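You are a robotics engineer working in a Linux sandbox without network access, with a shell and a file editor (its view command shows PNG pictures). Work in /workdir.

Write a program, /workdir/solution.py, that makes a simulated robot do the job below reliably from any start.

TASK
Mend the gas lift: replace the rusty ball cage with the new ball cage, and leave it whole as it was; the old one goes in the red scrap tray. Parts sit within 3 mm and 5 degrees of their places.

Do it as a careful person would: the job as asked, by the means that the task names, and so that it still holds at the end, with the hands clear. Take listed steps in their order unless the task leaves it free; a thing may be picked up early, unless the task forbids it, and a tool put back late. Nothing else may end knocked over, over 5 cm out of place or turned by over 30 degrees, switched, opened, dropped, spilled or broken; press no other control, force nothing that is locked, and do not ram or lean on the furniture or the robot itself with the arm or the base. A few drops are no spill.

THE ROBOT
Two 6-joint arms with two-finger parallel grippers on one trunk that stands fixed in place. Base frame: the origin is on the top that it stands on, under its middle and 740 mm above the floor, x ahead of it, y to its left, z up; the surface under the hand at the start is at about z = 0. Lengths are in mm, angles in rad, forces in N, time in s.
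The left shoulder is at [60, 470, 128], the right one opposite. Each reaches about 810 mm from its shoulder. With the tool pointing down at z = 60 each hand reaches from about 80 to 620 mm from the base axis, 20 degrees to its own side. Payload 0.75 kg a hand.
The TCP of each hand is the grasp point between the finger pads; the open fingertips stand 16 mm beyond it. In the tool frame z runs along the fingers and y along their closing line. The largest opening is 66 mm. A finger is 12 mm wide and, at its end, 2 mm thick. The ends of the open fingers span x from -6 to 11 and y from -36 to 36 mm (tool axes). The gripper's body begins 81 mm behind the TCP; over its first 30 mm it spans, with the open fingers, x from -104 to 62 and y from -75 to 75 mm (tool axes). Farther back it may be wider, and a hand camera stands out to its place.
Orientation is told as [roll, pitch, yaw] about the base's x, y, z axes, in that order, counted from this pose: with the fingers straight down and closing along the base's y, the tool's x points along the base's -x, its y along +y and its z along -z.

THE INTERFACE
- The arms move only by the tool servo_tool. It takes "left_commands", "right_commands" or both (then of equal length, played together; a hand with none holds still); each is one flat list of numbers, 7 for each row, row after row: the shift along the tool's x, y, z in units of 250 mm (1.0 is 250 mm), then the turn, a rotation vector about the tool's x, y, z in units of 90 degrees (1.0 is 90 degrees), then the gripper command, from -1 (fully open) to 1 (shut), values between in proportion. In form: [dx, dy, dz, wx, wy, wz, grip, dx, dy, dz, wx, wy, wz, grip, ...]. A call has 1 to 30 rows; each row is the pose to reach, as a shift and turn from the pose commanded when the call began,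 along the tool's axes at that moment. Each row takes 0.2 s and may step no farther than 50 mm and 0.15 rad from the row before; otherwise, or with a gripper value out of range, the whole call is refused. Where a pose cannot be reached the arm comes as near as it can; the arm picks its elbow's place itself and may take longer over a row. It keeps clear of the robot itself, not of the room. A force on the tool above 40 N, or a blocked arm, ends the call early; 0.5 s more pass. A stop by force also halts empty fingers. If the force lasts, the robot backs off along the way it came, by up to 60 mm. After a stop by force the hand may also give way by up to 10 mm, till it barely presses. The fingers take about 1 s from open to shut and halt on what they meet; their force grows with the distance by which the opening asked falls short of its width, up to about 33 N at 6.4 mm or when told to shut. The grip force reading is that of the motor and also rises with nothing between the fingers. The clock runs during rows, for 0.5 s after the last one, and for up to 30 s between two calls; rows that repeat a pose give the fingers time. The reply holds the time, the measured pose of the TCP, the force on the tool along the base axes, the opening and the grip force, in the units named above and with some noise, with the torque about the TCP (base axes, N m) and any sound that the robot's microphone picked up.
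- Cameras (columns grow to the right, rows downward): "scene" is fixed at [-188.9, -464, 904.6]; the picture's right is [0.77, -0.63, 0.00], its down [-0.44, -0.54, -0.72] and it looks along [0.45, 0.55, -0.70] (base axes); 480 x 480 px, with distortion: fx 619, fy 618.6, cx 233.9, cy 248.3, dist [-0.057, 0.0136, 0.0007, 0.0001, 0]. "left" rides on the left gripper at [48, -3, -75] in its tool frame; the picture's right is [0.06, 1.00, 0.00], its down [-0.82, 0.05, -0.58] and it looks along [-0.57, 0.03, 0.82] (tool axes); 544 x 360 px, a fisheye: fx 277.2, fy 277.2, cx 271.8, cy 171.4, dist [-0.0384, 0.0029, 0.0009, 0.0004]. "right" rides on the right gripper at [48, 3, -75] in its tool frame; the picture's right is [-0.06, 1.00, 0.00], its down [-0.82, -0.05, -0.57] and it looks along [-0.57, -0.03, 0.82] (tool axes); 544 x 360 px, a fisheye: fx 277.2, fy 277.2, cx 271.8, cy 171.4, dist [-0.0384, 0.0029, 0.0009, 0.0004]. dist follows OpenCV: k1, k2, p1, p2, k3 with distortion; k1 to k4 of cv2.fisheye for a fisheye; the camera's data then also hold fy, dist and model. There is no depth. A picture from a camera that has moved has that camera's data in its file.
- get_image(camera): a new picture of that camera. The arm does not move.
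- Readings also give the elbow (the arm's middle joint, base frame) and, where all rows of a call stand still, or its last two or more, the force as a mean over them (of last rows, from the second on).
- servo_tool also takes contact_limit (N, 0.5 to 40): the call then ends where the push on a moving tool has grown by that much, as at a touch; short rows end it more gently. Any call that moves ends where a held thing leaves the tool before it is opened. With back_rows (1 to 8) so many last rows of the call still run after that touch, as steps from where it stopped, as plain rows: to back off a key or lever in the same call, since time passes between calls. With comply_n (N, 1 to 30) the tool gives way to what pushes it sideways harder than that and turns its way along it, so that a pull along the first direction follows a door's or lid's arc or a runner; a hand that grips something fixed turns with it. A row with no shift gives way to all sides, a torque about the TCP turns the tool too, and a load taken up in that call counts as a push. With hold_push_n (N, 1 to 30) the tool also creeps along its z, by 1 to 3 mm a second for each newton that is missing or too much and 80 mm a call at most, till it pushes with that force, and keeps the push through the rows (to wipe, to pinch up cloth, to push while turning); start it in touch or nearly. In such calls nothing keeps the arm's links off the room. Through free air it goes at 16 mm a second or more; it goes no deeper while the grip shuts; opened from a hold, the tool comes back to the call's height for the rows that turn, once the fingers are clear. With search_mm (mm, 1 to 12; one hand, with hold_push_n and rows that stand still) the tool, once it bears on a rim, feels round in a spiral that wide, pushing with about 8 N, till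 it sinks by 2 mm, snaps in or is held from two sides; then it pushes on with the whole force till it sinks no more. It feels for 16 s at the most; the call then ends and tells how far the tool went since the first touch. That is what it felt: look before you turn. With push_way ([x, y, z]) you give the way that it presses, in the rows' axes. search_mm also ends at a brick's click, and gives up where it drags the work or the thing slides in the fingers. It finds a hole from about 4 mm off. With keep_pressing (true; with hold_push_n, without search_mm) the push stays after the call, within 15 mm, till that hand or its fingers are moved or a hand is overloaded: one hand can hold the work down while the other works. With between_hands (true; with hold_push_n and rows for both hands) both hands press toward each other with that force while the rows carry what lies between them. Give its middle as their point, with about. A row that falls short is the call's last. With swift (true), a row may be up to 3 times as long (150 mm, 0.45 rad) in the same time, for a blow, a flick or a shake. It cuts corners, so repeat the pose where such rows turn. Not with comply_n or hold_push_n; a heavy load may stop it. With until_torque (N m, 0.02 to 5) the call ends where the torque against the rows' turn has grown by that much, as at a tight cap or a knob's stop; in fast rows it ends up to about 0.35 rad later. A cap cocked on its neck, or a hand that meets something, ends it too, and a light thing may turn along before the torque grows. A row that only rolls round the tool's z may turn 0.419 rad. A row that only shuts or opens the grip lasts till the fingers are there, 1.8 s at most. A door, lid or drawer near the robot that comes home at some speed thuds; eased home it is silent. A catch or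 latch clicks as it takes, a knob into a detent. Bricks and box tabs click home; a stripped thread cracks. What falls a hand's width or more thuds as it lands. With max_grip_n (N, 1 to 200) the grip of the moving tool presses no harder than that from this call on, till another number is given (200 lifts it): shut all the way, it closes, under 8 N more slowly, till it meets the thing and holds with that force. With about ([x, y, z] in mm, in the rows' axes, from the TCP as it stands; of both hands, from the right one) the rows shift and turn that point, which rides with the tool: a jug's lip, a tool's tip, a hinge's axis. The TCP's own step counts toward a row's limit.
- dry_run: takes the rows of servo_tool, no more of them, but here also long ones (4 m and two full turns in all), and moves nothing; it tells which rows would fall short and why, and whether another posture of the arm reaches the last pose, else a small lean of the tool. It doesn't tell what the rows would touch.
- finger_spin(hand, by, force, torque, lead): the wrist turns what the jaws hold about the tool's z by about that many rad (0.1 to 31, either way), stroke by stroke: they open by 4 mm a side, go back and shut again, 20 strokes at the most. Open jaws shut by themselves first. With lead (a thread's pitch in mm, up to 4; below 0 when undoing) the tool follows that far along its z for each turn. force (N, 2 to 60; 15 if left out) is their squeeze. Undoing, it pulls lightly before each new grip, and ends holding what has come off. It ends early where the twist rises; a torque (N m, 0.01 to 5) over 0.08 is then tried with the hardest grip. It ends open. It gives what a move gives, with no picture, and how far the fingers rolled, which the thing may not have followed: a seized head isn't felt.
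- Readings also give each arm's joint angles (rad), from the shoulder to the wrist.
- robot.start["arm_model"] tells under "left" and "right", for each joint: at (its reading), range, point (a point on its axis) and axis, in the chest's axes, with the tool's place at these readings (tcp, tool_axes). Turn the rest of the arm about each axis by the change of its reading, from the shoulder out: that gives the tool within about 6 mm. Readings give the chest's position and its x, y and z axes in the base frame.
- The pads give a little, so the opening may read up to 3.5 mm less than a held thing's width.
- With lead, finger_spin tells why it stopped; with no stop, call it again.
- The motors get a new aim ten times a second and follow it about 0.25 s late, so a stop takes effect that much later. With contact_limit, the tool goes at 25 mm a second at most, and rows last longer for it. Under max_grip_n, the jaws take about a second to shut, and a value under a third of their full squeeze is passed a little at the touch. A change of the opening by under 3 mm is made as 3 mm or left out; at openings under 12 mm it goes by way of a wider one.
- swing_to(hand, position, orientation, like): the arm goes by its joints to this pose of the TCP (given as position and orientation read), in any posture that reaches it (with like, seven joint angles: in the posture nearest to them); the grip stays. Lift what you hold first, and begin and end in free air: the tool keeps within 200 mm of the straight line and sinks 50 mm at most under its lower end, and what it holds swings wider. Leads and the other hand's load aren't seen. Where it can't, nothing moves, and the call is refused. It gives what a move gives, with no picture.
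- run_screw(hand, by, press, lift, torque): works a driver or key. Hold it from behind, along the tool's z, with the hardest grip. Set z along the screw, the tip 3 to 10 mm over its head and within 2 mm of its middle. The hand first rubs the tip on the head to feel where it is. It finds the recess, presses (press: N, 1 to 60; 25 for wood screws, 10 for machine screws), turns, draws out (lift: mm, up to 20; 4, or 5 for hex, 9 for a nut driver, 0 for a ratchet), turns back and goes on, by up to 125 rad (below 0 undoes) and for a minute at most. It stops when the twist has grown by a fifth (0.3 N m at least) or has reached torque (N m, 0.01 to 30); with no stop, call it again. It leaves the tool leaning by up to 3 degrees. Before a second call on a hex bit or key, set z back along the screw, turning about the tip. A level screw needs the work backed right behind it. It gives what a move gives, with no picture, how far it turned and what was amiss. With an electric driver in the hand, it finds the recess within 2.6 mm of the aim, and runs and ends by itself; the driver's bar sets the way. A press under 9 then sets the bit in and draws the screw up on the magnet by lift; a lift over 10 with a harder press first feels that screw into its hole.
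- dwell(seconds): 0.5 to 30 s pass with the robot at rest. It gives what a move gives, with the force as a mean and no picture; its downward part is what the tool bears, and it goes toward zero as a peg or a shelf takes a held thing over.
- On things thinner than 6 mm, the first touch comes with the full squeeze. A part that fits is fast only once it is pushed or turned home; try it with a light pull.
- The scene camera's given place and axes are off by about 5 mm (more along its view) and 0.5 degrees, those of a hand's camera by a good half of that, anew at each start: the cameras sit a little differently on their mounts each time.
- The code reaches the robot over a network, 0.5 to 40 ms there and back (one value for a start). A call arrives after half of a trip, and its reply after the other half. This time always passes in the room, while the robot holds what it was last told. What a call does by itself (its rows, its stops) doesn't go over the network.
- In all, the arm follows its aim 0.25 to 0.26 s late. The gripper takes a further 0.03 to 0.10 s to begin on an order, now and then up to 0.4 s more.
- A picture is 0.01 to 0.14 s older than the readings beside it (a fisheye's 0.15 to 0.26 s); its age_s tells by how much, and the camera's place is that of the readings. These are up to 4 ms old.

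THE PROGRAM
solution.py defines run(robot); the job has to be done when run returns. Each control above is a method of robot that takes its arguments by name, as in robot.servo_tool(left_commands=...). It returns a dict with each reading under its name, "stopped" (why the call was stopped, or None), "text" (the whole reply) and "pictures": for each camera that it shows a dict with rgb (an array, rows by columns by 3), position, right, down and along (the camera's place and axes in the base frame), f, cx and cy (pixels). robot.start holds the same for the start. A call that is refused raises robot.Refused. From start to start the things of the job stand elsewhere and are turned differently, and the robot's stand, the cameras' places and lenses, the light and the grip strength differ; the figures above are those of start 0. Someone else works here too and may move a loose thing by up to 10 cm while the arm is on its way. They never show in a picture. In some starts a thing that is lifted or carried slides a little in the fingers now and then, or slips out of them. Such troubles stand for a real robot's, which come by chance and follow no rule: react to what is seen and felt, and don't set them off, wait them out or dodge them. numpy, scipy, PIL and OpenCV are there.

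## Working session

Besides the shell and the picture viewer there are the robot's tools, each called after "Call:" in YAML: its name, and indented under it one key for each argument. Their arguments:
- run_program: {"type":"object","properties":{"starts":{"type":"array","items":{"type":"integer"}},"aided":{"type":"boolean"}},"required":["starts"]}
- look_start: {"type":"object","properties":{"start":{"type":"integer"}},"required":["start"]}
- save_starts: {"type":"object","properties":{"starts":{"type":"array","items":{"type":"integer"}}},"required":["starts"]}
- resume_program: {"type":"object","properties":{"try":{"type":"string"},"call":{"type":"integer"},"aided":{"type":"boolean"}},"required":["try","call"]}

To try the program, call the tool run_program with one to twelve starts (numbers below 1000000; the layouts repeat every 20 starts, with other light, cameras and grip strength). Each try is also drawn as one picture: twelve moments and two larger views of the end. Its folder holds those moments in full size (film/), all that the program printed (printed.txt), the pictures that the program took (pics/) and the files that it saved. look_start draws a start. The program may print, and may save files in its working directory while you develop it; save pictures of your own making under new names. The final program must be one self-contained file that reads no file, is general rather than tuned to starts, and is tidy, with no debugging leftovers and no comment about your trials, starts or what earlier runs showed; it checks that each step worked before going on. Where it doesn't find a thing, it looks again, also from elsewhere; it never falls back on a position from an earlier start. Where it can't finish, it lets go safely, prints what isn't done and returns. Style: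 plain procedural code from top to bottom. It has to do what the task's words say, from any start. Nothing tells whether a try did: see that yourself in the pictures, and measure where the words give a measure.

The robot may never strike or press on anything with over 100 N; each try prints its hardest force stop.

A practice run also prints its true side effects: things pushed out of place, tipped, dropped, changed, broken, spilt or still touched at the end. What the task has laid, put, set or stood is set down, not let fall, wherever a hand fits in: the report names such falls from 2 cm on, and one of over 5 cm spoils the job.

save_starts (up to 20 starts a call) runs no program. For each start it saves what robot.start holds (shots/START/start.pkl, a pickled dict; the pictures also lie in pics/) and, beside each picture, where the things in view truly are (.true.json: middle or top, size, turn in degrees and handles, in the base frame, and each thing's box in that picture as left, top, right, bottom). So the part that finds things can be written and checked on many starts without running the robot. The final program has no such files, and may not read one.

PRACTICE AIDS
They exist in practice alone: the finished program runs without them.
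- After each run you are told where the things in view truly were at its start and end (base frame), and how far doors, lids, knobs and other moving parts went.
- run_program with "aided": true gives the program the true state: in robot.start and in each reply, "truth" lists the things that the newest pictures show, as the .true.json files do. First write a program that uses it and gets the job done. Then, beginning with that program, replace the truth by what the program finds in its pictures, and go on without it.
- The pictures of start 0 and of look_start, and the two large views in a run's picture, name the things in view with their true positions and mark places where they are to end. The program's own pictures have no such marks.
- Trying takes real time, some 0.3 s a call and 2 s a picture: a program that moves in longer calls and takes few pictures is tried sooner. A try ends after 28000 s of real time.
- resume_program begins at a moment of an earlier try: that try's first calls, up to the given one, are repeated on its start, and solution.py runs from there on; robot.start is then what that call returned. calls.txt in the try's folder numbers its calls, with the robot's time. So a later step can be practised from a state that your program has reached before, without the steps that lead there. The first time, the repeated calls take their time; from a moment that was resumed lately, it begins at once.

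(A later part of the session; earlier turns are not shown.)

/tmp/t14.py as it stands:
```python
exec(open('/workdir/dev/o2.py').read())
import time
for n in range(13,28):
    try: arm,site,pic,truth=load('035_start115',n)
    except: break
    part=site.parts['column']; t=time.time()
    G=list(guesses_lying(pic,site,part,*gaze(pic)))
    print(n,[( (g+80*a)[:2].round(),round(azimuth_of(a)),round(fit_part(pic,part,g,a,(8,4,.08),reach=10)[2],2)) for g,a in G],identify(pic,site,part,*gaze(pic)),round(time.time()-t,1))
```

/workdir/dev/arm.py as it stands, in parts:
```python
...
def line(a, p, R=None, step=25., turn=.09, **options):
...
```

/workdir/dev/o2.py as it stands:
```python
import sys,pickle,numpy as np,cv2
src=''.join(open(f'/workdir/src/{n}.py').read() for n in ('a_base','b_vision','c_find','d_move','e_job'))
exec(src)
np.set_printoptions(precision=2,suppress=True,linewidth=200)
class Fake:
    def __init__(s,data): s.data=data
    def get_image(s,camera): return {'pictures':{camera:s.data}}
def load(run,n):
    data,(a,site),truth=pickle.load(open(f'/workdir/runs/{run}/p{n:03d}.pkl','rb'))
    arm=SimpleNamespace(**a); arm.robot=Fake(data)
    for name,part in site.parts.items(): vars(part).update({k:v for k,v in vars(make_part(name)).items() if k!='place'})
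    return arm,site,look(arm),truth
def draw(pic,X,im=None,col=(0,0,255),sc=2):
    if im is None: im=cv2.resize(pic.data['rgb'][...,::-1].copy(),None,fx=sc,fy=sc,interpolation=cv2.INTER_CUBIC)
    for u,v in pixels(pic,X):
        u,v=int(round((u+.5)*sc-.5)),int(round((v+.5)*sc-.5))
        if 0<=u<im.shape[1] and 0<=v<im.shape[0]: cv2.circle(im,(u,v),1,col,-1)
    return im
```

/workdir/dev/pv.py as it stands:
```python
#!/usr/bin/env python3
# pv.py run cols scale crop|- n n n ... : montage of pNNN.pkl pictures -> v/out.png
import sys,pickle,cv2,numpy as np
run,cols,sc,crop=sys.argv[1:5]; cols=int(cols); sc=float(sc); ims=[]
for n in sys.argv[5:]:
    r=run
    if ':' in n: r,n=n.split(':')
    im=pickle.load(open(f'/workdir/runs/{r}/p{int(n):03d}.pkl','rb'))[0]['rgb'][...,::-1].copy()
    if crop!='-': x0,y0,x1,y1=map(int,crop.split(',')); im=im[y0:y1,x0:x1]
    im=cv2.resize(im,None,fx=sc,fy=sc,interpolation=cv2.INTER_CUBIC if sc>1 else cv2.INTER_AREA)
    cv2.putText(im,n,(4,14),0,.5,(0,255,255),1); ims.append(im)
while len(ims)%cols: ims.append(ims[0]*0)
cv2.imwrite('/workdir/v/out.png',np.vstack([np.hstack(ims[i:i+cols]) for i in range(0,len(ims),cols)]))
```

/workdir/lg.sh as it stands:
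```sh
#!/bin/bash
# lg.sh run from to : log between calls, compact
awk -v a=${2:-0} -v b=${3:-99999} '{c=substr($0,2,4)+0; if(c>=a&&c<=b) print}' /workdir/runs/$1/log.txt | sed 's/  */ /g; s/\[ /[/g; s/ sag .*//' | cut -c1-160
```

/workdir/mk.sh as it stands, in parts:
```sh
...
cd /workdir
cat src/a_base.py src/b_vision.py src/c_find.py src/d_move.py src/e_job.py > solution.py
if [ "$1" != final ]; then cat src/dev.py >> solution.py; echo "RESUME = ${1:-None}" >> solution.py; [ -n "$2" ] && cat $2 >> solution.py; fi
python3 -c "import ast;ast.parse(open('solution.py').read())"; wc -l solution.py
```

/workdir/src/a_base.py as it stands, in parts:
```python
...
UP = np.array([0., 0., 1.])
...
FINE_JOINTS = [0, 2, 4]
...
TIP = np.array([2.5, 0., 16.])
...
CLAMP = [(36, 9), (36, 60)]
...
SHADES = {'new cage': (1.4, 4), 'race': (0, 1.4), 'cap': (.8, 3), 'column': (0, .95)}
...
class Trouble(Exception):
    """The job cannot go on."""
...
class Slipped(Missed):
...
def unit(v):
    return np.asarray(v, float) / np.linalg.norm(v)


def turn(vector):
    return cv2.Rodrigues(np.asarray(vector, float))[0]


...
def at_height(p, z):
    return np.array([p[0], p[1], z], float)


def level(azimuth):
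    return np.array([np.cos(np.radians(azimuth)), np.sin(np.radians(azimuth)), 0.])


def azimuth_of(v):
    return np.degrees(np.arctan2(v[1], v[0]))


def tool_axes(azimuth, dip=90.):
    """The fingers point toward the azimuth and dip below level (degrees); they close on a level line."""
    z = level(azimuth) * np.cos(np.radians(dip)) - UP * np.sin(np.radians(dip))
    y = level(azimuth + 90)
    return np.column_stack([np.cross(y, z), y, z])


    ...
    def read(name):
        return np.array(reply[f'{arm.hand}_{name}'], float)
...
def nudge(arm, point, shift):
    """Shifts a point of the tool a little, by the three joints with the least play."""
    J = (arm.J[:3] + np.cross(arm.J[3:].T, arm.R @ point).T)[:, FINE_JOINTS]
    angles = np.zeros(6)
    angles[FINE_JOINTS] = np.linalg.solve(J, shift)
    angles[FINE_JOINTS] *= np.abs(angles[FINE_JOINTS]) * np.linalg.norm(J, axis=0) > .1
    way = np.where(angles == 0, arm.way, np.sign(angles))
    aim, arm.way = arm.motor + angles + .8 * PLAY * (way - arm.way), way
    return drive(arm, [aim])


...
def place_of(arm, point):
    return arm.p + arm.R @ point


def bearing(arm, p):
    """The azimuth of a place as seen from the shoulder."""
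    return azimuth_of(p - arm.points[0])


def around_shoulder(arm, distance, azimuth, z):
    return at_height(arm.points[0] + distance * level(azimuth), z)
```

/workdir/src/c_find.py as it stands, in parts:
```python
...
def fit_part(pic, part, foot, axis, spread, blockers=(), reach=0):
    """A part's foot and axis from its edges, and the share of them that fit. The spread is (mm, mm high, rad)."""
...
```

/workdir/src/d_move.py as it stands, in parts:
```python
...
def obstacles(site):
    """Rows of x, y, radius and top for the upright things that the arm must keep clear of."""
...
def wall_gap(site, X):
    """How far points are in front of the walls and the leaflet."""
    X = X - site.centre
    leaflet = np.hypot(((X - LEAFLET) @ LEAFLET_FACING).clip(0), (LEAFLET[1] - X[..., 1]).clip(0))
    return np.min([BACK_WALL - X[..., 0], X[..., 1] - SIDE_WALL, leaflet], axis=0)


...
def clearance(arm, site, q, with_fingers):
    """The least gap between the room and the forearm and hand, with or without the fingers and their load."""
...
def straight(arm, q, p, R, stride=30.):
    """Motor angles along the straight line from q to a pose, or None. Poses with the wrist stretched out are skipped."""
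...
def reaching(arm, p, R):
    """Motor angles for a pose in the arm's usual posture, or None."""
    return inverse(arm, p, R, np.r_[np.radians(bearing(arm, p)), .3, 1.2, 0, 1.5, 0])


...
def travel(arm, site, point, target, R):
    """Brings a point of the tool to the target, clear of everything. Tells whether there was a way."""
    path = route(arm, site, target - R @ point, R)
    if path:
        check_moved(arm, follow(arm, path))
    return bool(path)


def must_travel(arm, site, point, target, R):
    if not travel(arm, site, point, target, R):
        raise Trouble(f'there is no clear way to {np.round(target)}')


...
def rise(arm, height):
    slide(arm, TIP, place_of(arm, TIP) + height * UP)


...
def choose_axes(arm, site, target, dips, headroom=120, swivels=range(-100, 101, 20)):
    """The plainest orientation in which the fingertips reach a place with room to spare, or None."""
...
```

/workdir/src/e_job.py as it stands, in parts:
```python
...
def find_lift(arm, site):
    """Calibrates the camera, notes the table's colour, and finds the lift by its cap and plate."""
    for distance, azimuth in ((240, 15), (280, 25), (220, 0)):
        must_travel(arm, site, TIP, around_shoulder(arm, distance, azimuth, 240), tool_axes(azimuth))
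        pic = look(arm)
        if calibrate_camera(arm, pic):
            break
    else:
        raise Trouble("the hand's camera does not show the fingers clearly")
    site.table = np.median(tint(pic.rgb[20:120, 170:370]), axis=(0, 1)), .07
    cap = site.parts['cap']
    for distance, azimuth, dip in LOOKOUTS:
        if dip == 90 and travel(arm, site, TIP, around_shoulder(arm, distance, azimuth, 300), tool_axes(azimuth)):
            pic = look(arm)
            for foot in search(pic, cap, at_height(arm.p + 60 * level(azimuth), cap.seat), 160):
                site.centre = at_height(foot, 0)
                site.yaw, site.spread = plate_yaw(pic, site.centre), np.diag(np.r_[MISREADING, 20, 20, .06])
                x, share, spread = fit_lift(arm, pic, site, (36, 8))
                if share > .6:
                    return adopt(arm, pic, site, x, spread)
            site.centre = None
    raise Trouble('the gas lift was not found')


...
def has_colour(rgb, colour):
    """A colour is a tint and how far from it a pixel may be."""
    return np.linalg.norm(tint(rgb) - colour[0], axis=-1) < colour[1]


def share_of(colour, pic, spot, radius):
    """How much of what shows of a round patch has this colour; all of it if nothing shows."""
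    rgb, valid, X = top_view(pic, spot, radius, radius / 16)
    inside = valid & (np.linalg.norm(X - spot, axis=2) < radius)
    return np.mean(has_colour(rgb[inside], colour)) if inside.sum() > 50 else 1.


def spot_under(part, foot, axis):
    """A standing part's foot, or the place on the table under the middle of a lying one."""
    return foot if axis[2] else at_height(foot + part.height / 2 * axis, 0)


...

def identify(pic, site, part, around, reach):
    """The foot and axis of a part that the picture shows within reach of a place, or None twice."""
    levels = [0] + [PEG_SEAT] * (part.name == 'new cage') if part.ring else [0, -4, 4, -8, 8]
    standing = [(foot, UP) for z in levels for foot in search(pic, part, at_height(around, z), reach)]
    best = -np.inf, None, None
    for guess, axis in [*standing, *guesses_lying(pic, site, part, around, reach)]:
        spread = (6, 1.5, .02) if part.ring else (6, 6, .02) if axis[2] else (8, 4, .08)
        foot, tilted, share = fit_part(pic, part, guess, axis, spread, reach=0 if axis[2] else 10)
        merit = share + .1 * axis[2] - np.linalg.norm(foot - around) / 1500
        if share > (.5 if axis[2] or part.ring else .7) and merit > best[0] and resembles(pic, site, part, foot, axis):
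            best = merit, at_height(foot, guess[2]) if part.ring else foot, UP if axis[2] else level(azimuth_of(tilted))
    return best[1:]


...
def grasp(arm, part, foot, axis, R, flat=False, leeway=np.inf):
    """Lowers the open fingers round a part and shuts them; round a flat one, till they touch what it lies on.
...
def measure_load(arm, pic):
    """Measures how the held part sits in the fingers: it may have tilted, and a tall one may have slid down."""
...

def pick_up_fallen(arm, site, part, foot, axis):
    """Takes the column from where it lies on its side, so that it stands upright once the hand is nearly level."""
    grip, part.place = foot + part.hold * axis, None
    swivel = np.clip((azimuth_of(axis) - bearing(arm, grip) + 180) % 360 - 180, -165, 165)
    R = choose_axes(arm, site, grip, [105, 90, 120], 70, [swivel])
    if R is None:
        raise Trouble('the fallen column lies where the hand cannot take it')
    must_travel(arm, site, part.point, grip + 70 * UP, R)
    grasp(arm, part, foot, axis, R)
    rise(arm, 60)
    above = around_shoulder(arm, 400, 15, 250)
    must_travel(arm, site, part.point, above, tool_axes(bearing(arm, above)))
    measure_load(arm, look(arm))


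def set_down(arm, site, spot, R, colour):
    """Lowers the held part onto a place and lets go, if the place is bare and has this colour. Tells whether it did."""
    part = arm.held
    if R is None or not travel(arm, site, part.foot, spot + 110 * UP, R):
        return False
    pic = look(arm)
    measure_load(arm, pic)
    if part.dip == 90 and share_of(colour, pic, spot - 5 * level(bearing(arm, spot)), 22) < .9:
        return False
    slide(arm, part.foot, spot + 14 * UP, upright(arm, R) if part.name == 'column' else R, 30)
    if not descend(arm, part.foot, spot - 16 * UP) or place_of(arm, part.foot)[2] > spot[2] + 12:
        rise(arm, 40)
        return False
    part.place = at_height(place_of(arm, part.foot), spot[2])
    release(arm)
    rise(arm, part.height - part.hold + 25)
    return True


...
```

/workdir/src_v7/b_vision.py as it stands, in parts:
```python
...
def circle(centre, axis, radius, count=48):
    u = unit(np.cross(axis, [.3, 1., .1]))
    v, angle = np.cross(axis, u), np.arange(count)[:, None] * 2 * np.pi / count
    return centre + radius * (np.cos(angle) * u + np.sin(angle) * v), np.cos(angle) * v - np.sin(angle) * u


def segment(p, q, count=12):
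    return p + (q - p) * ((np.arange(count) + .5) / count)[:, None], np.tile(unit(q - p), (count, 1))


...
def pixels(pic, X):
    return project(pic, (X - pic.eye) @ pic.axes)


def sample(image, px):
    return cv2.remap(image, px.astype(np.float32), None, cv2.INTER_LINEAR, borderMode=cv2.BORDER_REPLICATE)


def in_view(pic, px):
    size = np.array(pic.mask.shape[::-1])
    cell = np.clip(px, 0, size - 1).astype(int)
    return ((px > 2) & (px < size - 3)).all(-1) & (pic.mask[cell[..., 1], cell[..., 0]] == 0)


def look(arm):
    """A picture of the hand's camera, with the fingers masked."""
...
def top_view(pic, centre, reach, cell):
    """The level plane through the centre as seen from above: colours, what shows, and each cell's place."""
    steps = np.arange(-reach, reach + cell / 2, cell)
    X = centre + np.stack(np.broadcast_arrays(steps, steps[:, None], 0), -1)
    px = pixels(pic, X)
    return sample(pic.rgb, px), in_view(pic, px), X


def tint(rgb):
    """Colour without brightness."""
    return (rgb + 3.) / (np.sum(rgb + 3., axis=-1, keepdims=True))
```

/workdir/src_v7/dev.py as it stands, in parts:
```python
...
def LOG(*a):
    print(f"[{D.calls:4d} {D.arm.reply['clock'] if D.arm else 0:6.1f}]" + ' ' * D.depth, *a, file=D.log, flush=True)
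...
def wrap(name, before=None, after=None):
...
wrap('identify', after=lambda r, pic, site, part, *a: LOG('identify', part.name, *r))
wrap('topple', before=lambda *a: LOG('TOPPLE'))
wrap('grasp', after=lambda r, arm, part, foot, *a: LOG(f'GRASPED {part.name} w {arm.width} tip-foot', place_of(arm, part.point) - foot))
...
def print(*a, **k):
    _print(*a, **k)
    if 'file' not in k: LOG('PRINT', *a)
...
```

```bash
cd /workdir && ./lg.sh 036_start115 | grep -v "^\[[0-9 .]*\] *nudge" | cut -c1-150 | tail -45; ./lg.sh 036_start115 | grep nudge | tail -12; tail -3 runs/036_start115/drive.txt | cut -c1-200
```

```text
[157 192.3] look p021 tip [236.0 -189.4 277.5] w 62.5 
[157 192.3] identify column [283.8 -332.0 25.2] [0.9 -0.3 0.0]
[158 194.4] grip 63 -> 62.5 tip [236.0 -189.5 277.1] F [1.9 4.9 4.3]
[159 197.8] travel True [358.6 -359.7 214.7] miss [-1.1 0.2 1.3] [0.5 -0.2 -0.5]
[160 197.8] look p022 tip [357.6 -359.5 210.9] w 62.5 
[160 197.8] identify column [281.3 -328.6 20.2] [0.9 -0.3 0.0]
[161 201.2] travel True [379.9 -364.7 90.2] miss [1.3 -1.0 -0.2] [0.4 -0.1 -0.7]
[162 203.3] slide [379.9 -364.7 32.2] miss [1.3 0.6 0.5] F [4.1 1.2 1.3]
[163 203.3] look p023 tip [380.0 -363.6 27.8] w 62.5 
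[163 203.3] fit_part column 0.60 [284.0 -329.4 22.6] d [2.7 -0.8 2.4] tilt [53.7 -19.9]
[163 203.3] descend [381.2 -364.0 32.6] to [382.6 -365.4 14.6] () F [4.1 1.2 1.3]
[171 209.2] descended False miss [-0.5 0.3 -0.3]
[172 210.8] grip 0 -> 46.6 tip [380.3 -364.5 9.2] F [3.3 0.1 -1.0]
[172 210.8] GRASPED column w 46.6 tip-foot [99.9 -36.4 -6.1]
[173 213.2] slide [380.3 -364.5 69.2] miss [-0.7 -1.1 -3.7] F [-3.9 -0.8 -7.8]
[174 215.9] travel True [446.4 -366.4 250.0] miss [-0.5 -0.3 1.6] [-0.0 0.1 0.1]
[175 215.9] look p024 tip [445.9 -366.7 246.6] w 46.6 [('outer', [428.0, -378.0, 257.0], 103), ('colum', [316.0, -472.0, 18.0], 0)]
[175 215.9] fit_part column 0.59 [347.8 -395.3 236.0] d [2.5 -0.3 -2.1] tilt [53.3 15.7]
[175 215.9] fit_part column 0.58 [346.5 -394.7 236.4] d [1.1 0.4 -1.7] tilt [53.4 15.1]
[175 215.9] fit_part column 0.77 [344.1 -394.7 232.4] d [-2.4 0.0 -4.0] tilt [52.9 14.5]
[175 215.9] fit_part column 0.84 [343.9 -394.7 232.0] d [4.2 1.9 -4.8] tilt [52.8 14.5]
[175 215.9] fit_part column 0.84 [343.9 -394.7 232.2] d [0.0 0.0 0.2] tilt [52.9 14.5]
[175 215.9] fit_part column 0.58 [338.3 -396.5 229.9] d [4.3 1.7 -5.7] tilt [52.7 14.6]
[175 215.9] fit_part column 0.84 [343.8 -394.8 232.0] d [5.5 1.7 2.1] tilt [52.8 14.5]
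[175 215.9] fit_part column 0.51 [332.4 -399.2 231.0] d [4.0 0.7 -3.3] tilt [53.1 15.4]
[175 215.9] fit_part column 0.58 [334.7 -397.6 228.7] d [2.3 1.6 -2.3] tilt [52.6 14.6]
[175 215.9] fit_part column 0.53 [329.1 -400.2 229.5] d [6.3 1.3 -3.5] tilt [53.0 15.4]
[175 215.9] fit_part column 0.56 [329.8 -399.0 225.3] d [0.7 1.2 -4.2] tilt [52.3 14.5]
[175 215.9] fit_part column 0.49 [319.9 -403.0 227.4] d [2.8 0.0 -4.4] tilt [53.0 15.6]
[175 215.9] fit_part column 0.49 [319.9 -403.1 227.4] d [0.0 -0.0 0.0] tilt [53.0 15.6]
[175 215.9] fit_part column 0.42 [316.9 -404.3 222.9] d [5.5 0.4 -7.7] tilt [52.5 15.5]
[175 215.9] fit_part column 0.44 [317.0 -404.3 223.0] d [0.1 -0.1 0.1] tilt [52.5 15.6]
[175 215.9] fit_part column 0.55 [312.2 -403.1 225.9] d [6.4 3.2 -3.4] tilt [53.3 14.5]
[175 215.9] fit_part column 0.53 [316.2 -405.5 220.1] d [4.1 -2.5 -5.8] tilt [52.1 15.8]
[175 215.9] fit_part column 0.64 [303.0 -406.6 215.5] d [2.8 1.3 -12.5] tilt [52.1 14.6]
[175 215.9] fit_part column 0.67 [301.9 -406.9 214.0] d [-1.1 -0.3 -1.5] tilt [51.9 14.6]
[175 215.9] fit_part column 0.50 [294.1 -412.2 224.7] d [-0.4 -2.7 -2.1] tilt [53.2 16.6]
[175 215.9] fit_part column 0.51 [293.5 -413.3 227.6] d [-0.6 -1.1 2.9] tilt [53.4 17.0]
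[175 215.9] load column [108.0 -0.4 30.3] [-54.8 0.2]
[176 220.5] travel True [473.6 -397.0 110.0] miss [-1.3 -1.7 -0.0] [0.5 -0.0 -0.5]
[177 220.5] look p025 tip [489.0 -396.3 215.2] w 46.6 [('outer', [480.0, -403.0, 190.0], 176), ('colum', [316.0, -472.0, 18.0], 0)]
[177 220.5] fit_part column 0.80 [471.2 -398.8 110.0] d [-1.2 -0.2 -0.0] tilt [0.4 -0.3]
[177 220.5] load column [108.4 -0.4 29.2] [-55.0 0.1]
[178 222.4] slide [473.6 -397.0 14.0] miss [-1.1 1.7 4.5] F [1.1 1.8 -1.5]
[178 222.4] descend [472.6 -395.2 18.5] to [473.6 -397.0 -16.0] () F [1.1 1.8 -1.5]
[182 225.4] nudge [0.7 0.2 -2.1] -> [473.6 -396.7 15.9] F [1.9 -0.2 0.0] w 46.6
[183 226.2] nudge [-0.0 -0.2 -2.2] -> [470.0 -398.0 11.8] F [-5.9 -1.5 -4.4] w 46.6
[184 227.1] nudge [2.5 0.7 -2.2] -> [464.7 -400.5 19.3] F [-5.6 -1.7 -4.8] w 46.6
[185 227.9] nudge [6.3 2.5 -2.3] -> [472.8 -394.7 20.9] F [2.3 -1.1 2.5] w 46.6
[186 228.6] nudge [0.6 -1.6 -2.2] -> [472.1 -396.5 17.7] F [2.4 0.6 0.9] w 46.6
[187 229.4] nudge [1.1 -0.3 -2.2] -> [473.5 -397.0 16.2] F [3.1 1.4 -0.1] w 46.6
[188 230.1] nudge [0.1 0.0 -2.2] -> [474.1 -397.1 14.8] F [1.6 1.6 1.1] w 46.6
[189 231.0] nudge [-0.3 0.1 -2.3] -> [469.0 -397.9 14.2] F [4.1 1.3 -0.9] w 46.6
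[190 231.7] nudge [3.2 0.7 -2.2] -> [470.3 -398.2 12.1] F [-6.7 -0.9 -3.1] w 46.6
[191 232.5] nudge [2.3 0.8 -2.3] -> [471.2 -397.5 13.2] F [-7.8 -1.3 -3.1] w 46.6
[192 233.2] nudge [1.7 0.4 -2.1] -> [474.2 -395.7 15.2] F [0.5 0.3 1.8] w 46.6
[193 233.9] nudge [-0.4 -0.9 -2.1] -> [470.9 -397.9 11.3] F [-7.3 -0.1 -3.0] w 46.6
(191, 1, [0.18159, -0.01307, 2.37841, -0.02148, -0.36904, -0.02555], [0.17761, -0.01447, 2.38839, -0.02084, -0.3719, -0.02791], [-0.00273, -0.00927, 0.00017, 0.00193, -0.00849, 0.00294], [-7.8, -1.3, 
(192, 1, [0.18214, -0.01307, 2.48041, -0.02148, -0.57425, -0.02555], [0.18053, -0.01267, 2.46503, -0.02099, -0.55684, -0.02627], [-0.00273, -0.00858, 0.00033, 0.00193, -0.00849, 0.00294], [0.5, 0.3, 1
(193, 1, [0.17521, -0.01307, 2.42326, -0.02148, -0.45955, -0.02555], [0.17659, -0.01246, 2.43371, -0.02127, -0.46792, -0.02603], [-0.00273, -0.00882, 0.00028, 0.00193, -0.00849, 0.00294], [-7.3, -0.1,
```

View /workdir/runs/036_start115/film.png

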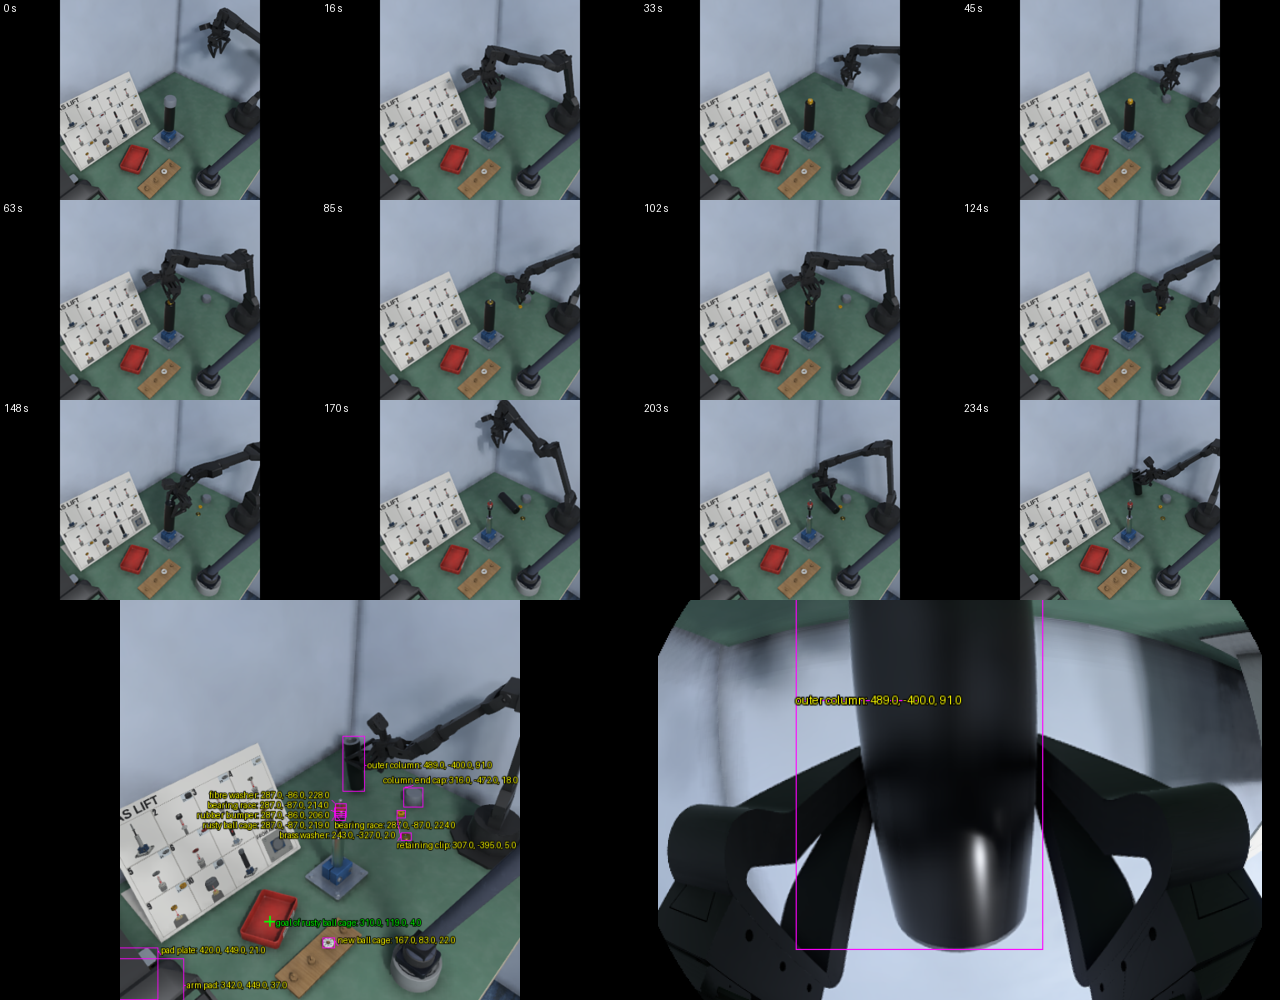

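```bash
cd /workdir && python3 dev/pv.py 036_start115 2 1.3 - 21 22 23 24; python3 - <<'E'
import pickle
for n in (21,22,23,24):
    print([t for t in pickle.load(open(f'/workdir/runs/036_start115/p{n:03d}.pkl','rb'))[2] if 'outer' in t['name']])
E
```

```text
[{'name': 'outer column', 'centre': [365.0, -359.0, 25.0], 'size': [50.0, 50.0, 160.0], 'yaw': -111.0, 'tilt': 90, 'foot_top_z': [-8.0, 58.0]}]
[{'name': 'outer column', 'centre': [365.0, -359.0, 25.0], 'size': [50.0, 50.0, 160.0], 'yaw': -111.0, 'tilt': 90, 'foot_top_z': [-8.0, 58.0]}]
[{'name': 'outer column', 'centre': [365.0, -359.0, 25.0], 'size': [50.0, 50.0, 160.0], 'yaw': -111.0, 'tilt': 90, 'foot_top_z': [-8.0, 58.0]}]
[{'name': 'outer column', 'centre': [428.0, -378.0, 257.0], 'size': [50.0, 50.0, 160.0], 'yaw': -69.0, 'tilt': 103, 'foot_top_z': [207.0, 307.0]}]
```

View /workdir/v/out.png

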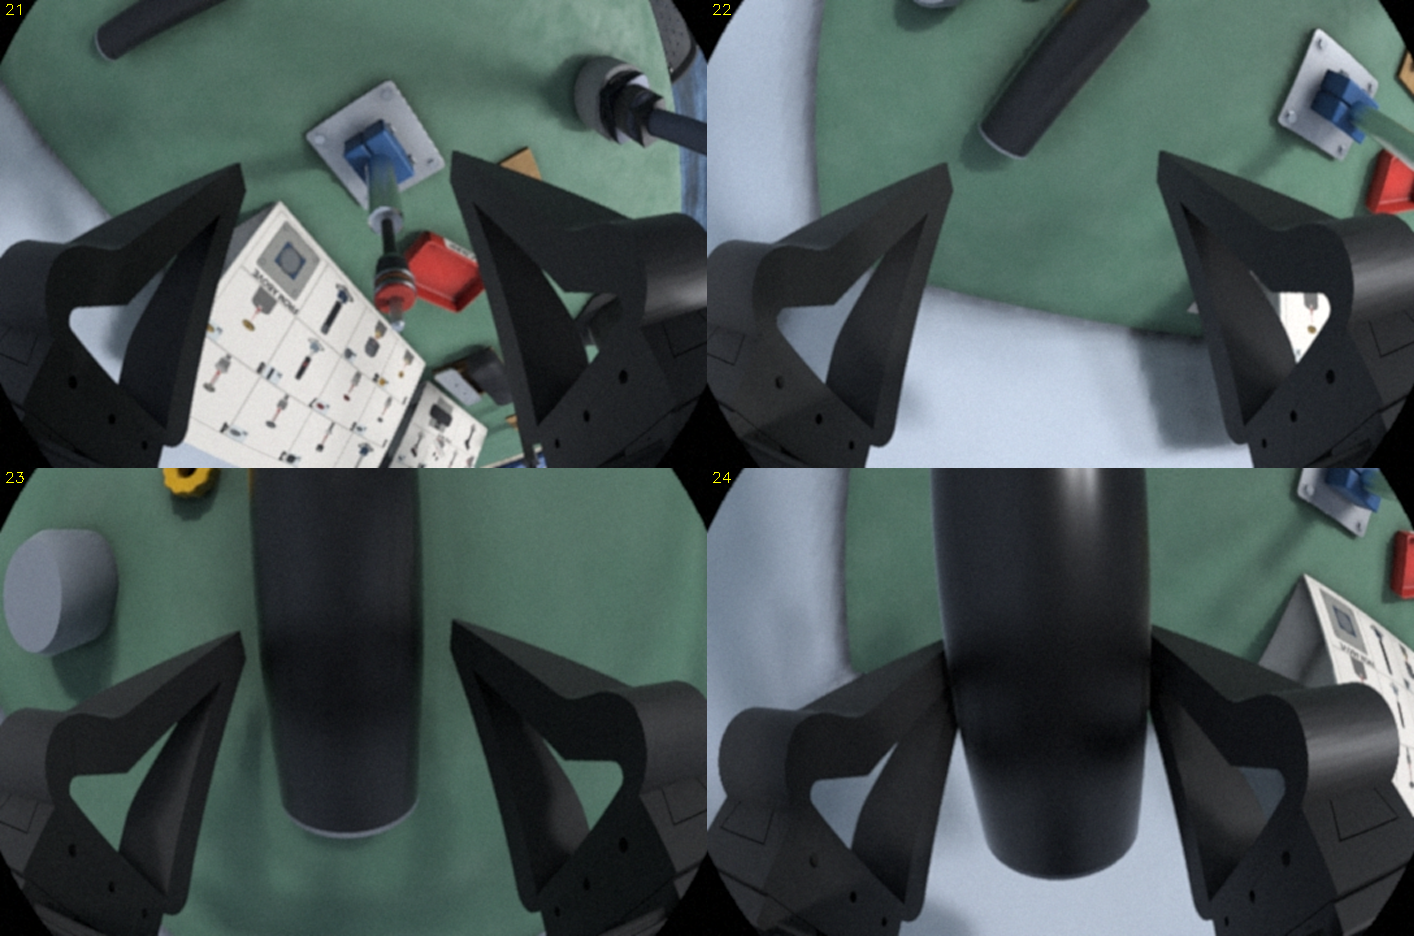

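```bash
cd /workdir && python3 - <<'E'
s=open('src/e_job.py').read()
old=s[s.index('def spot_under('):s.index('def identify(')]
new='''def shades(pic, site, part, rgb):
    """How bright these colours are against the table in the picture, and which are more like the part's than the table's."""
    table = pic.rgb[has_colour(pic.rgb, site.table) & (pic.mask == 0)]
    alike = has_colour(rgb, (part.tint, np.linalg.norm(tint(rgb) - site.table[0], axis=-1)))
    return rgb.sum(-1) / np.median(table.sum(1)), alike


def spot_under(part, foot, axis):
    """A standing part's foot, or the place on the table under the middle of a lying one."""
    return foot if axis[2] else at_height(foot + part.height / 2 * axis, 0)


def resembles(pic, site, part, foot, axis):
    """Whether the thing at this place lies on the bench, is no other known part, and has this part's colour."""
    spot, top = spot_under(part, foot, axis), foot + part.height * axis
    face = colours_along(pic, circle(top, axis, .7 * part.radius) if axis[2] or part.ring else segment(foot, top, 48))
    darkest, palest = SHADES.get(part.name, (0, np.inf))
    others = [other.place for other in site.parts.values()
              if other is not part and other.ring == part.ring and other.place is not None]
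    return (np.linalg.norm(np.median(tint(face), axis=0) - part.tint) < .08
            and darkest < np.percentile(shades(pic, site, part, face)[0], 75) < palest
            and share_of(site.table, pic, spot, 70) > .15 and wall_gap(site, at_height(spot, 0)) > part.radius
            and all(np.linalg.norm((spot - place)[:2]) > 15 for place in others)
            and np.linalg.norm((spot - site.centre)[:2]) > CLAMP[0][0])


def has_pale_rim(pic, site, part, end, axis):
    """Whether this end of the lying column has the pale rim that marks its foot."""
    ridge = end + part.radius * UP
    shade, alike = shades(pic, site, part, colours_along(pic, segment(ridge - 12 * axis, ridge + 12 * axis, 48)))
    return (shade[alike] > .9).any()


def guesses_lying(pic, site, part, around, reach):
    """Feet and axes that a part lying on its side might have, from the patches of its colour and size."""
    rgb, valid, X = top_view(pic, at_height(around, part.radius), reach + part.height, 1.)
    shade, alike = shades(pic, site, part, rgb)
    alike &= valid & (shade < SHADES.get(part.name, (0, np.inf))[1])
    for blob in cv2.findContours(alike.astype(np.uint8), cv2.RETR_LIST, cv2.CHAIN_APPROX_SIMPLE)[0]:
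        (column, row), size, angle = cv2.minAreaRect(blob)
        if .75 < max(size) / max(part.width, part.height) < 1.75 and min(size) > 2:
            for yaw in range(0, 360, 180 if part.name == 'column' else 15):
                axis = level(angle + 90 * (size[1] > size[0]) + yaw)
                yield X[0, 0] + [column, row, 0] - part.height / 2 * axis, axis


'''
s=s.replace(old,new)
old=s[s.index('def pick_up_fallen('):s.index('def set_down(')]
new='''def pick_up_fallen(arm, site, part, foot, axis):
    """Takes the column from where it lies on its side, so that it stands upright once the hand is nearly level."""
    part.place, ends = None, [foot, foot + part.height * axis]
    for foot, top in (ends, ends[::-1]):
        axis = unit(top - foot)
        grip = foot + part.hold * axis
        swivel = np.clip((azimuth_of(axis) - bearing(arm, grip) + 180) % 360 - 180, -165, 165)
        R = choose_axes(arm, site, grip, [105, 90, 120], 70, [swivel])
        if R is not None and travel(arm, site, part.point, grip + 70 * UP, R):
            if not has_pale_rim(look(arm), site, part, top, axis):
                break
    else:
        raise Trouble('the fallen column lies where the hand cannot take it')
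    grasp(arm, part, foot, axis, R)
    rise(arm, 60)
    above = around_shoulder(arm, 400, 15, 250)
    must_travel(arm, site, part.point, above, tool_axes(bearing(arm, above)))
    measure_load(arm, look(arm))


'''
s=s.replace(old,new)
open('src/e_job.py','w').write(s)
s=open('src/b_vision.py').read()
s=s.replace('''def in_view(''','''def colours_along(pic, line):
    return sample(pic.rgb, pixels(pic, line[0])[None])[0]


def in_view(''')
open('src/b_vision.py','w').write(s)
s=open('src/a_base.py').read()
s=s.replace("angles[FINE_JOINTS] = np.linalg.solve(J, shift)","angles[FINE_JOINTS] = np.linalg.solve(J.T @ J + 15 ** 2 * np.eye(3), J.T @ shift)")
open('src/a_base.py','w').write(s)
s=open('src/dev.py').read()
s=s.replace("wrap('topple'","wrap('has_pale_rim', after=lambda r, pic, site, part, end, axis: LOG('pale rim', r, np.round(100 * np.multiply(*shades(pic, site, part, colours_along(pic, segment(end + 25 * UP - 12 * axis, end + 25 * UP + 12 * axis, 48)))).max())))\nwrap('topple'")
open('src/dev.py','w').write(s)
E
cat > /tmp/t18.py <<'E'
exec(open('/workdir/dev/o2.py').read())
import glob
# singular values of the fine Jacobian in normal operation
for run,ns in (('035_start112',range(3,50,3)),('036_start115',[23,25])):
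  for n in ns:
    try: arm,site,pic,truth=load(run,n)
    except FileNotFoundError: continue
    pt=arm.held.foot if arm.held else TIP
    J=(arm.J[:3] + np.cross(arm.J[3:].T, arm.R @ pt).T)[:, FINE_JOINTS]
    print(n,arm.held and arm.held.name,place_of(arm,pt).round(),np.linalg.svd(J)[1].round())
arm,site,pic,truth=load('036_start115',23); part=site.parts['column']
a=level(-20); end=np.array([365,-359,25.])+80*a+[-7,0,-3]
print(has_pale_rim(pic,site,part,end,a), np.multiply(*shades(pic, site, part, colours_along(pic, segment(end + 25 * UP - 12 * a, end + 25 * UP + 12 * a, 48)))))
E
python3 /tmp/t18.py; python3 /tmp/t14.py | sed 's/\[(array.*)\] (/ (/' | tr '\n' ';'
```

```text
3 None [ 298. -160.  270.] [391. 343. 183.]
6 None [ 296. -162.  268.] [388. 351. 180.]
9 brass washer [ 274. -337.  109.] [459. 251. 133.]
12 column [ 294. -163.  260.] [476. 386. 192.]
15 fibre washer [ 229. -284.  106.] [461. 251. 132.]
18 None [ 293. -161.  269.] [387. 350. 180.]
21 rusty cage [312.  20. 118.] [552. 372. 174.]
24 None [178.   8.  58.] [492. 445. 140.]
27 None [ 167. -255.   71.] [480. 240. 119.]
30 None [ 296. -159.  262.] [390. 351. 180.]
33 fibre washer [ 295. -161.  277.] [388. 344. 183.]
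36 None [ 478. -398.  184.] [511. 424.  94.]
39 column [ 294. -161.  299.] [453. 388. 199.]
42 None [ 273. -337.   33.] [501. 251. 103.]
45 None [ 288. -396.   80.] [476. 240. 122.]
48 None [ 296. -160.  263.] [390. 349. 181.]
23 None [ 380. -364.   28.] [460. 334. 133.]
25 column [ 472. -399.  110.] [607. 418.  25.]
True [0.43 0.43 0.39 0.39 0.42 0.44 0.43 0.41 0.41 0.42 0.42 0.42 0.42 0.43 0.44 0.43 0.43 0.43 0.43 0.54 0.78 1.06 1.25 1.31 1.24 1.08 0.   0.   0.   0.   0.   0.   0.   0.   0.   0.   0.   0.   0.
 0.   0.   0.   0.   0.   0.   0.   0.   0.  ]
13  (None, None) 1.5;14  (None, None) 1.9;15  (None, None) 1.4;16  (None, None) 1.7;17  (None, None) 1.9;18  (None, None) 1.4;19  (None, None) 1.8;20  (array([ 280.8 , -331.44,   20.58]), array([ 0.94, -0.34,  0.  ])) 1.7;21  (array([ 433.23, -386.21,    6.4 ]), array([-0.94,  0.35,  0.  ])) 1.7;22  (array([ 280.01, -329.94,   22.66]), array([ 0.94, -0.34,  0.  ])) 1.4;23  (None, None) 1.5;
```

```bash
cd /workdir && python3 - <<'E'
s=open('src/a_base.py').read()
s=s.replace("angles[FINE_JOINTS] = np.linalg.solve(J.T @ J + 15 ** 2 * np.eye(3), J.T @ shift)","angles[FINE_JOINTS] = np.linalg.lstsq(J, shift, rcond=.12)[0]")
open('src/a_base.py','w').write(s)
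E
./mk.sh "('035_start115',140,3,5)"
```

```text
1308 solution.py
```

Call:
resume_program:
  try: "035_start115"
  call: 140
  aided: true

```text
start 115: the program ran to its end; ended at 202 s after 22 calls; force stops 0; side effects: none; picture: runs/037_start115/film.png
truly, at the start (base frame, mm): new ball cage middle [167.0, 83.0, 22.0], turned -90.0 degrees; outer column middle [287.0, -87.0, 153.0], turned -90.0 degrees; column end cap middle [287.0, -86.0, 243.0], turned -90.0 degrees; red scrap tray top [310.0, 119.0, 4.0], turned -66.0 degrees; arm pad middle [342.0, 449.0, 37.0], turned -90.0 degrees; pad plate middle [420.0, 449.0, 21.0], turned -90.0 degrees; armrest leaflet middle [566.0, 604.0, 133.0], turned -90.0 degrees; armrest column middle [367.0, 835.0, 105.0], turned -90.0 degrees
truly, at the end (base frame, mm): rubber bumper middle [287.0, -86.0, 206.0], turned -89.0 degrees; bearing race middle [287.0, -87.0, 214.0], turned -89.0 degrees; new ball cage middle [167.0, 83.0, 22.0], turned -90.0 degrees; bearing race middle [287.0, -87.0, 224.0], turned -89.0 degrees; fibre washer middle [287.0, -86.0, 228.0], turned -85.0 degrees; outer column middle [365.0, -359.0, 25.0], turned -111.0 degrees; brass washer middle [243.0, -327.0, 2.0], turned 176.0 degrees; retaining clip middle [307.0, -395.0, 5.0], turned -138.0 degrees; column end cap middle [316.0, -472.0, 18.0], turned -150.0 degrees; rusty ball cage middle [287.0, -87.0, 219.0], turned -89.0 degrees; red scrap tray top [310.0, 119.0, 4.0], turned -66.0 degrees; arm pad middle [342.0, 449.0, 37.0], turned -90.0 degrees; pad plate middle [420.0, 449.0, 21.0], turned -90.0 degrees; armrest leaflet middle [566.0, 604.0, 133.0], turned -90.0 degrees; armrest column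 middle [367.0, 835.0, 105.0], turned -90.0 degrees
Stopped: the fallen column lies where the hand cannot take it
```

```bash
cd /workdir && ./lg.sh 037_start115 | tail -8; cat > /tmp/t19.py <<'E'
exec(open('/workdir/dev/o2.py').read())
arm,site,pic,truth=load('037_start115',23); part=site.parts['column']; part.place=None
axis=level(160); foot=np.array([432,-383,20.]); grip=foot+105*axis
sw=(azimuth_of(axis) - bearing(arm, grip) + 180) % 360 - 180
print(sw, obstacles(site))
for dip in (105,90,120,75):
    R=tool_axes(bearing(arm,grip)+sw,dip)
    qs=[reaching(arm, grip + z * UP - R @ TIP, R) for z in (-12,35,70)]
    print(dip,[None if q is None else (np.degrees(q).round(), round(clearance(arm,site,q,False))) for q in qs])
R=choose_axes(arm, site, grip, [105, 90, 120], 70, [sw]); print(R)
if R is not None:
    p=grip+70*UP-R@part.point
    print(np.degrees(arm.q)); leg=straight(arm,arm.q,p,R); print(leg and np.degrees(leg[-1]))
E
python3 /tmp/t19.py
```

```text
[159 198.8] travel True [359.3 -359.6 214.4] miss [-1.6 1.0 1.6] [0.5 -0.3 -0.4]
[160 198.8] look p022 tip [357.7 -358.6 211.0] w 62.5 
[160 198.8] identify column [280.8 -329.0 21.7] [0.9 -0.3 0.0]
[161 202.2] travel True [379.5 -364.7 91.7] miss [1.4 -1.1 -0.6] [0.5 -0.1 -0.3]
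[162 202.2] look p023 tip [379.7 -365.3 86.2] w 62.5 
[162 202.2] pale rim True 118.0
[162 202.2] travel False [332.1 -347.6 91.7] miss [48.9 -18.2 -0.6] [-0.1 -0.8 179.7]
[162 202.2] PRINT Stopped: the fallen column lies where the hand cannot take it
135.804932089286 [[   0.      0.     55.     45.  ]
 [   0.      0.     30.   2000.  ]
 [ 275.82  -84.28   48.     62.  ]
 [ 275.82  -84.28   14.    249.5 ]
 [ 275.82  -84.28   11.6   222.  ]
 [ 275.82  -84.28   12.8   226.  ]
 [ 275.82  -84.28   11.9   229.5 ]
 [ 312.   -470.04   27.     35.  ]
 [ 298.42 -392.39   10.4     9.6 ]
 [ 272.88 -336.39   13.8     3.8 ]]
105 [(array([  33.,   -1.,  137.,  -22.,   35., -113.]), 74), (array([  33.,   -8.,  133.,  -18.,   46., -118.]), 54), (array([  33.,  -12.,  129.,  -16.,   53., -121.]), 43)]
90 [(array([  25.,    3.,  129.,   -1.,   46., -137.]), 78), (array([  25.,   -3.,  125.,   -1.,   56., -137.]), 65), (array([  25.,   -6.,  121.,   -1.,   63., -137.]), 57)]
120 [(array([ 44.,  -2., 144., -53.,  33., -76.]), 65), (array([ 44., -10., 140., -42.,  41., -90.]), 49), (array([ 44., -15., 136., -37.,  48., -97.]), 32)]
75 [(array([  18.,   11.,  120.,    9.,   60., -150.]), 72), (array([  18.,    5.,  116.,    8.,   69., -148.]), 73), (array([  18.,    2.,  113.,    8.,   75., -147.]), 67)]
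[[ 0.91 -0.34  0.24]
 [-0.33 -0.94 -0.09]
 [ 0.26  0.   -0.97]]
[ 12.64   9.84 103.63   7.29  77.28  28.3 ]
None
```

```bash
cd /workdir && python3 - <<'E'
s=open('src/e_job.py').read()
s=s.replace("""        R = choose_axes(arm, site, grip, [105, 90, 120], 70, [swivel])
        if R is not None and travel(""","""        R = choose_axes(arm, site, grip, [105, 90, 120], 70, [swivel])
        travel(arm, site, part.point, grip + 120 * UP, tool_axes(bearing(arm, grip)))
        if R is not None and travel(""")
open('src/e_job.py','w').write(s)
E
./mk.sh "('035_start115',140,3,5)"
```

```text
1309 solution.py
```

Call:
resume_program:
  try: "035_start115"
  call: 140
  aided: true

```text
start 115: the program ran to its end; ended at 214 s after 26 calls; force stops 0; side effects: none; picture: runs/038_start115/film.png
truly, at the start (base frame, mm): new ball cage middle [167.0, 83.0, 22.0], turned -90.0 degrees; outer column middle [287.0, -87.0, 153.0], turned -90.0 degrees; column end cap middle [287.0, -86.0, 243.0], turned -90.0 degrees; red scrap tray top [310.0, 119.0, 4.0], turned -66.0 degrees; arm pad middle [342.0, 449.0, 37.0], turned -90.0 degrees; pad plate middle [420.0, 449.0, 21.0], turned -90.0 degrees; armrest leaflet middle [566.0, 604.0, 133.0], turned -90.0 degrees; armrest column middle [367.0, 835.0, 105.0], turned -90.0 degrees
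truly, at the end (base frame, mm): rubber bumper middle [287.0, -86.0, 206.0], turned -89.0 degrees; bearing race middle [287.0, -87.0, 214.0], turned -89.0 degrees; new ball cage middle [167.0, 83.0, 22.0], turned -90.0 degrees; bearing race middle [287.0, -87.0, 224.0], turned -89.0 degrees; fibre washer middle [287.0, -86.0, 228.0], turned -85.0 degrees; outer column middle [365.0, -359.0, 25.0], turned -111.0 degrees; brass washer middle [243.0, -327.0, 2.0], turned 176.0 degrees; retaining clip middle [307.0, -395.0, 5.0], turned -138.0 degrees; column end cap middle [316.0, -472.0, 18.0], turned -150.0 degrees; rusty ball cage middle [287.0, -87.0, 219.0], turned -89.0 degrees; red scrap tray top [310.0, 119.0, 4.0], turned -66.0 degrees; arm pad middle [342.0, 449.0, 37.0], turned -90.0 degrees; pad plate middle [420.0, 449.0, 21.0], turned -90.0 degrees; armrest leaflet middle [566.0, 604.0, 133.0], turned -90.0 degrees; armrest column middle [367.0, 835.0, 105.0], turned -90.0 degrees
Stopped: the fallen column lies where the hand cannot take it
```

```bash
cd /workdir && ./lg.sh 038_start115 | tail -8; python3 dev/pv.py 038_start115 2 1.3 - 23 24
```

```text
[162 203.7] travel True [381.9 -364.1 86.4] miss [0.3 0.4 1.2] [0.3 0.1 -0.2]
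[163 203.7] look p023 tip [381.0 -363.3 82.8] w 62.5 
[163 203.7] pale rim True 121.0
[164 206.9] travel True [334.5 -346.6 136.4] miss [0.9 0.6 -0.9] [0.0 -0.2 0.3]
[165 213.5] travel True [334.5 -346.6 86.4] miss [1.3 -1.9 0.2] [0.1 -0.3 -0.6]
[166 213.5] look p024 tip [337.0 -349.0 81.8] w 62.5 
[166 213.5] pale rim True 105.0
[166 213.5] PRINT Stopped: the fallen column lies where the hand cannot take it
```

View /workdir/v/out.png

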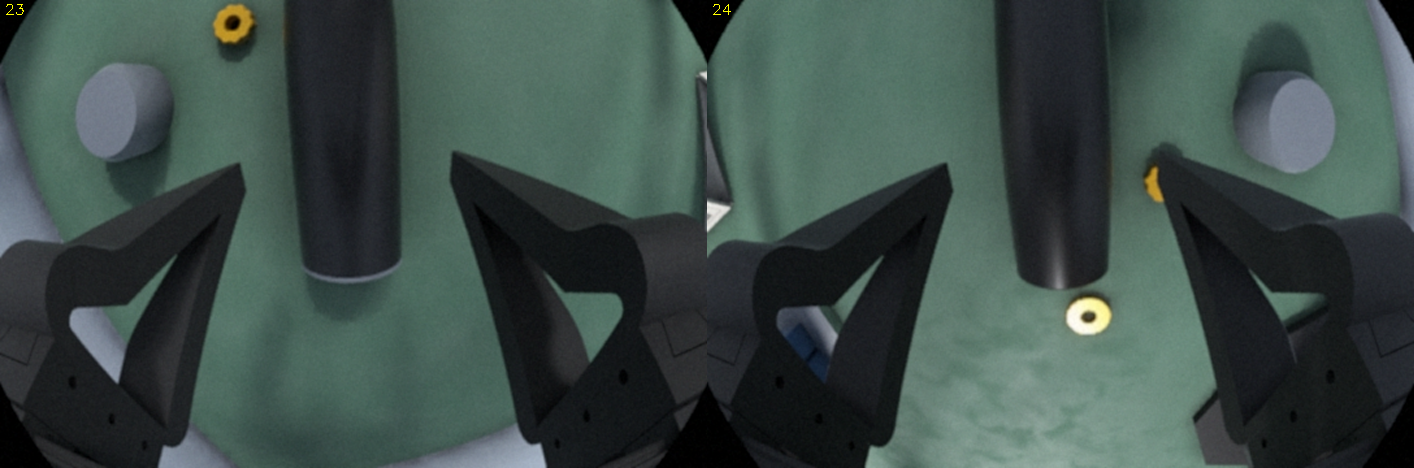

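```bash
cd /workdir && python3 - <<'E'
s=open('src/e_job.py').read()
old=s[s.index('def has_pale_rim('):s.index('def guesses_lying(')]
new='''def has_pale_rim(pic, site, part, end, axis):
    """Whether this end of the lying column has the pale rim that marks its foot."""
    rim = [end + part.radius * turn(angle * axis) @ UP for angle in (-.6, 0, .6)]
    shade, alike = shades(pic, site, part, np.array([colours_along(pic, segment(p - 12 * axis, p + 12 * axis, 48)) for p in rim]))
    return (alike & (shade > .85)).any(1).all()


'''
s=s.replace(old,new)
s=s.replace("""            if not has_pale_rim(look(arm), site, part, top, axis):
                break
""","""            pic = look(arm)
            foot = fit_part(pic, part, foot, axis, (8, 3, .005), reach=30)[0]
            if not has_pale_rim(pic, site, part, foot + part.height * axis, axis):
                break
""")
open('src/e_job.py','w').write(s)
E
cat > /tmp/t19.py <<'E'
exec(open('/workdir/dev/o2.py').read())
ims=[]
for n,foot,axis in ((23,np.array([280.8,-329,21.7]),level(-19.5)),(24,np.array([280.8,-329,21.7])+159.5*level(-19.5),-level(-19.5))):
    arm,site,pic,truth=load('038_start115',n); part=site.parts['column']
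    f,a,s=fit_part(pic, part, foot, axis, (8, 3, .005), reach=30); print(f-foot,s)
    end=f+part.height*axis
    rim = [end + part.radius * turn(angle * axis) @ UP for angle in (-.6, 0, .6)]
    shade, alike = shades(pic, site, part, np.array([colours_along(pic, segment(p - 12 * axis, p + 12 * axis, 48)) for p in rim]))
    print((shade*alike).max(1),has_pale_rim(pic,site,part,end,axis))
E
python3 /tmp/t19.py; ./mk.sh "('035_start115',140,3,5)"
```

```text
[ 2.17 -0.95  0.08] 0.5333333333333333
[1.18 1.24 1.11] True
[-3.04  0.34 -2.27] 0.7789473684210526
[2.15 2.41 0.47] False
1311 solution.py
```

Call:
resume_program:
  try: "035_start115"
  call: 140
  aided: true

```text
start 115: the program ran to its end; ended at 283 s after 66 calls; force stops 0; side effects: none; picture: runs/039_start115/film.png
truly, at the start (base frame, mm): new ball cage middle [167.0, 83.0, 22.0], turned -90.0 degrees; outer column middle [287.0, -87.0, 153.0], turned -90.0 degrees; column end cap middle [287.0, -86.0, 243.0], turned -90.0 degrees; red scrap tray top [310.0, 119.0, 4.0], turned -66.0 degrees; arm pad middle [342.0, 449.0, 37.0], turned -90.0 degrees; pad plate middle [420.0, 449.0, 21.0], turned -90.0 degrees; armrest leaflet middle [566.0, 604.0, 133.0], turned -90.0 degrees; armrest column middle [367.0, 835.0, 105.0], turned -90.0 degrees
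truly, at the end (base frame, mm): rubber bumper middle [287.0, -86.0, 206.0], turned -89.0 degrees; bearing race middle [287.0, -87.0, 214.0], turned -89.0 degrees; new ball cage middle [167.0, 83.0, 22.0], turned -90.0 degrees; bearing race middle [287.0, -87.0, 224.0], turned -89.0 degrees; fibre washer middle [287.0, -86.0, 228.0], turned -85.0 degrees; outer column middle [322.0, -414.0, 25.0], turned 96.0 degrees; brass washer middle [243.0, -327.0, 2.0], turned 176.0 degrees; retaining clip middle [301.0, -370.0, 5.0], turned 160.0 degrees; column end cap middle [317.0, -495.0, 18.0], turned -152.0 degrees; rusty ball cage middle [287.0, -87.0, 219.0], turned -89.0 degrees; red scrap tray top [310.0, 119.0, 4.0], turned -66.0 degrees; arm pad middle [342.0, 449.0, 37.0], turned -90.0 degrees; pad plate middle [420.0, 449.0, 21.0], turned -90.0 degrees; armrest leaflet middle [566.0, 604.0, 133.0], turned -90.0 degrees; armrest column middle [367.0, 835.0, 105.0], turned -90.0 degrees
column: it slipped out of the fingers; trying again
Stopped: the column was not found within reach
```

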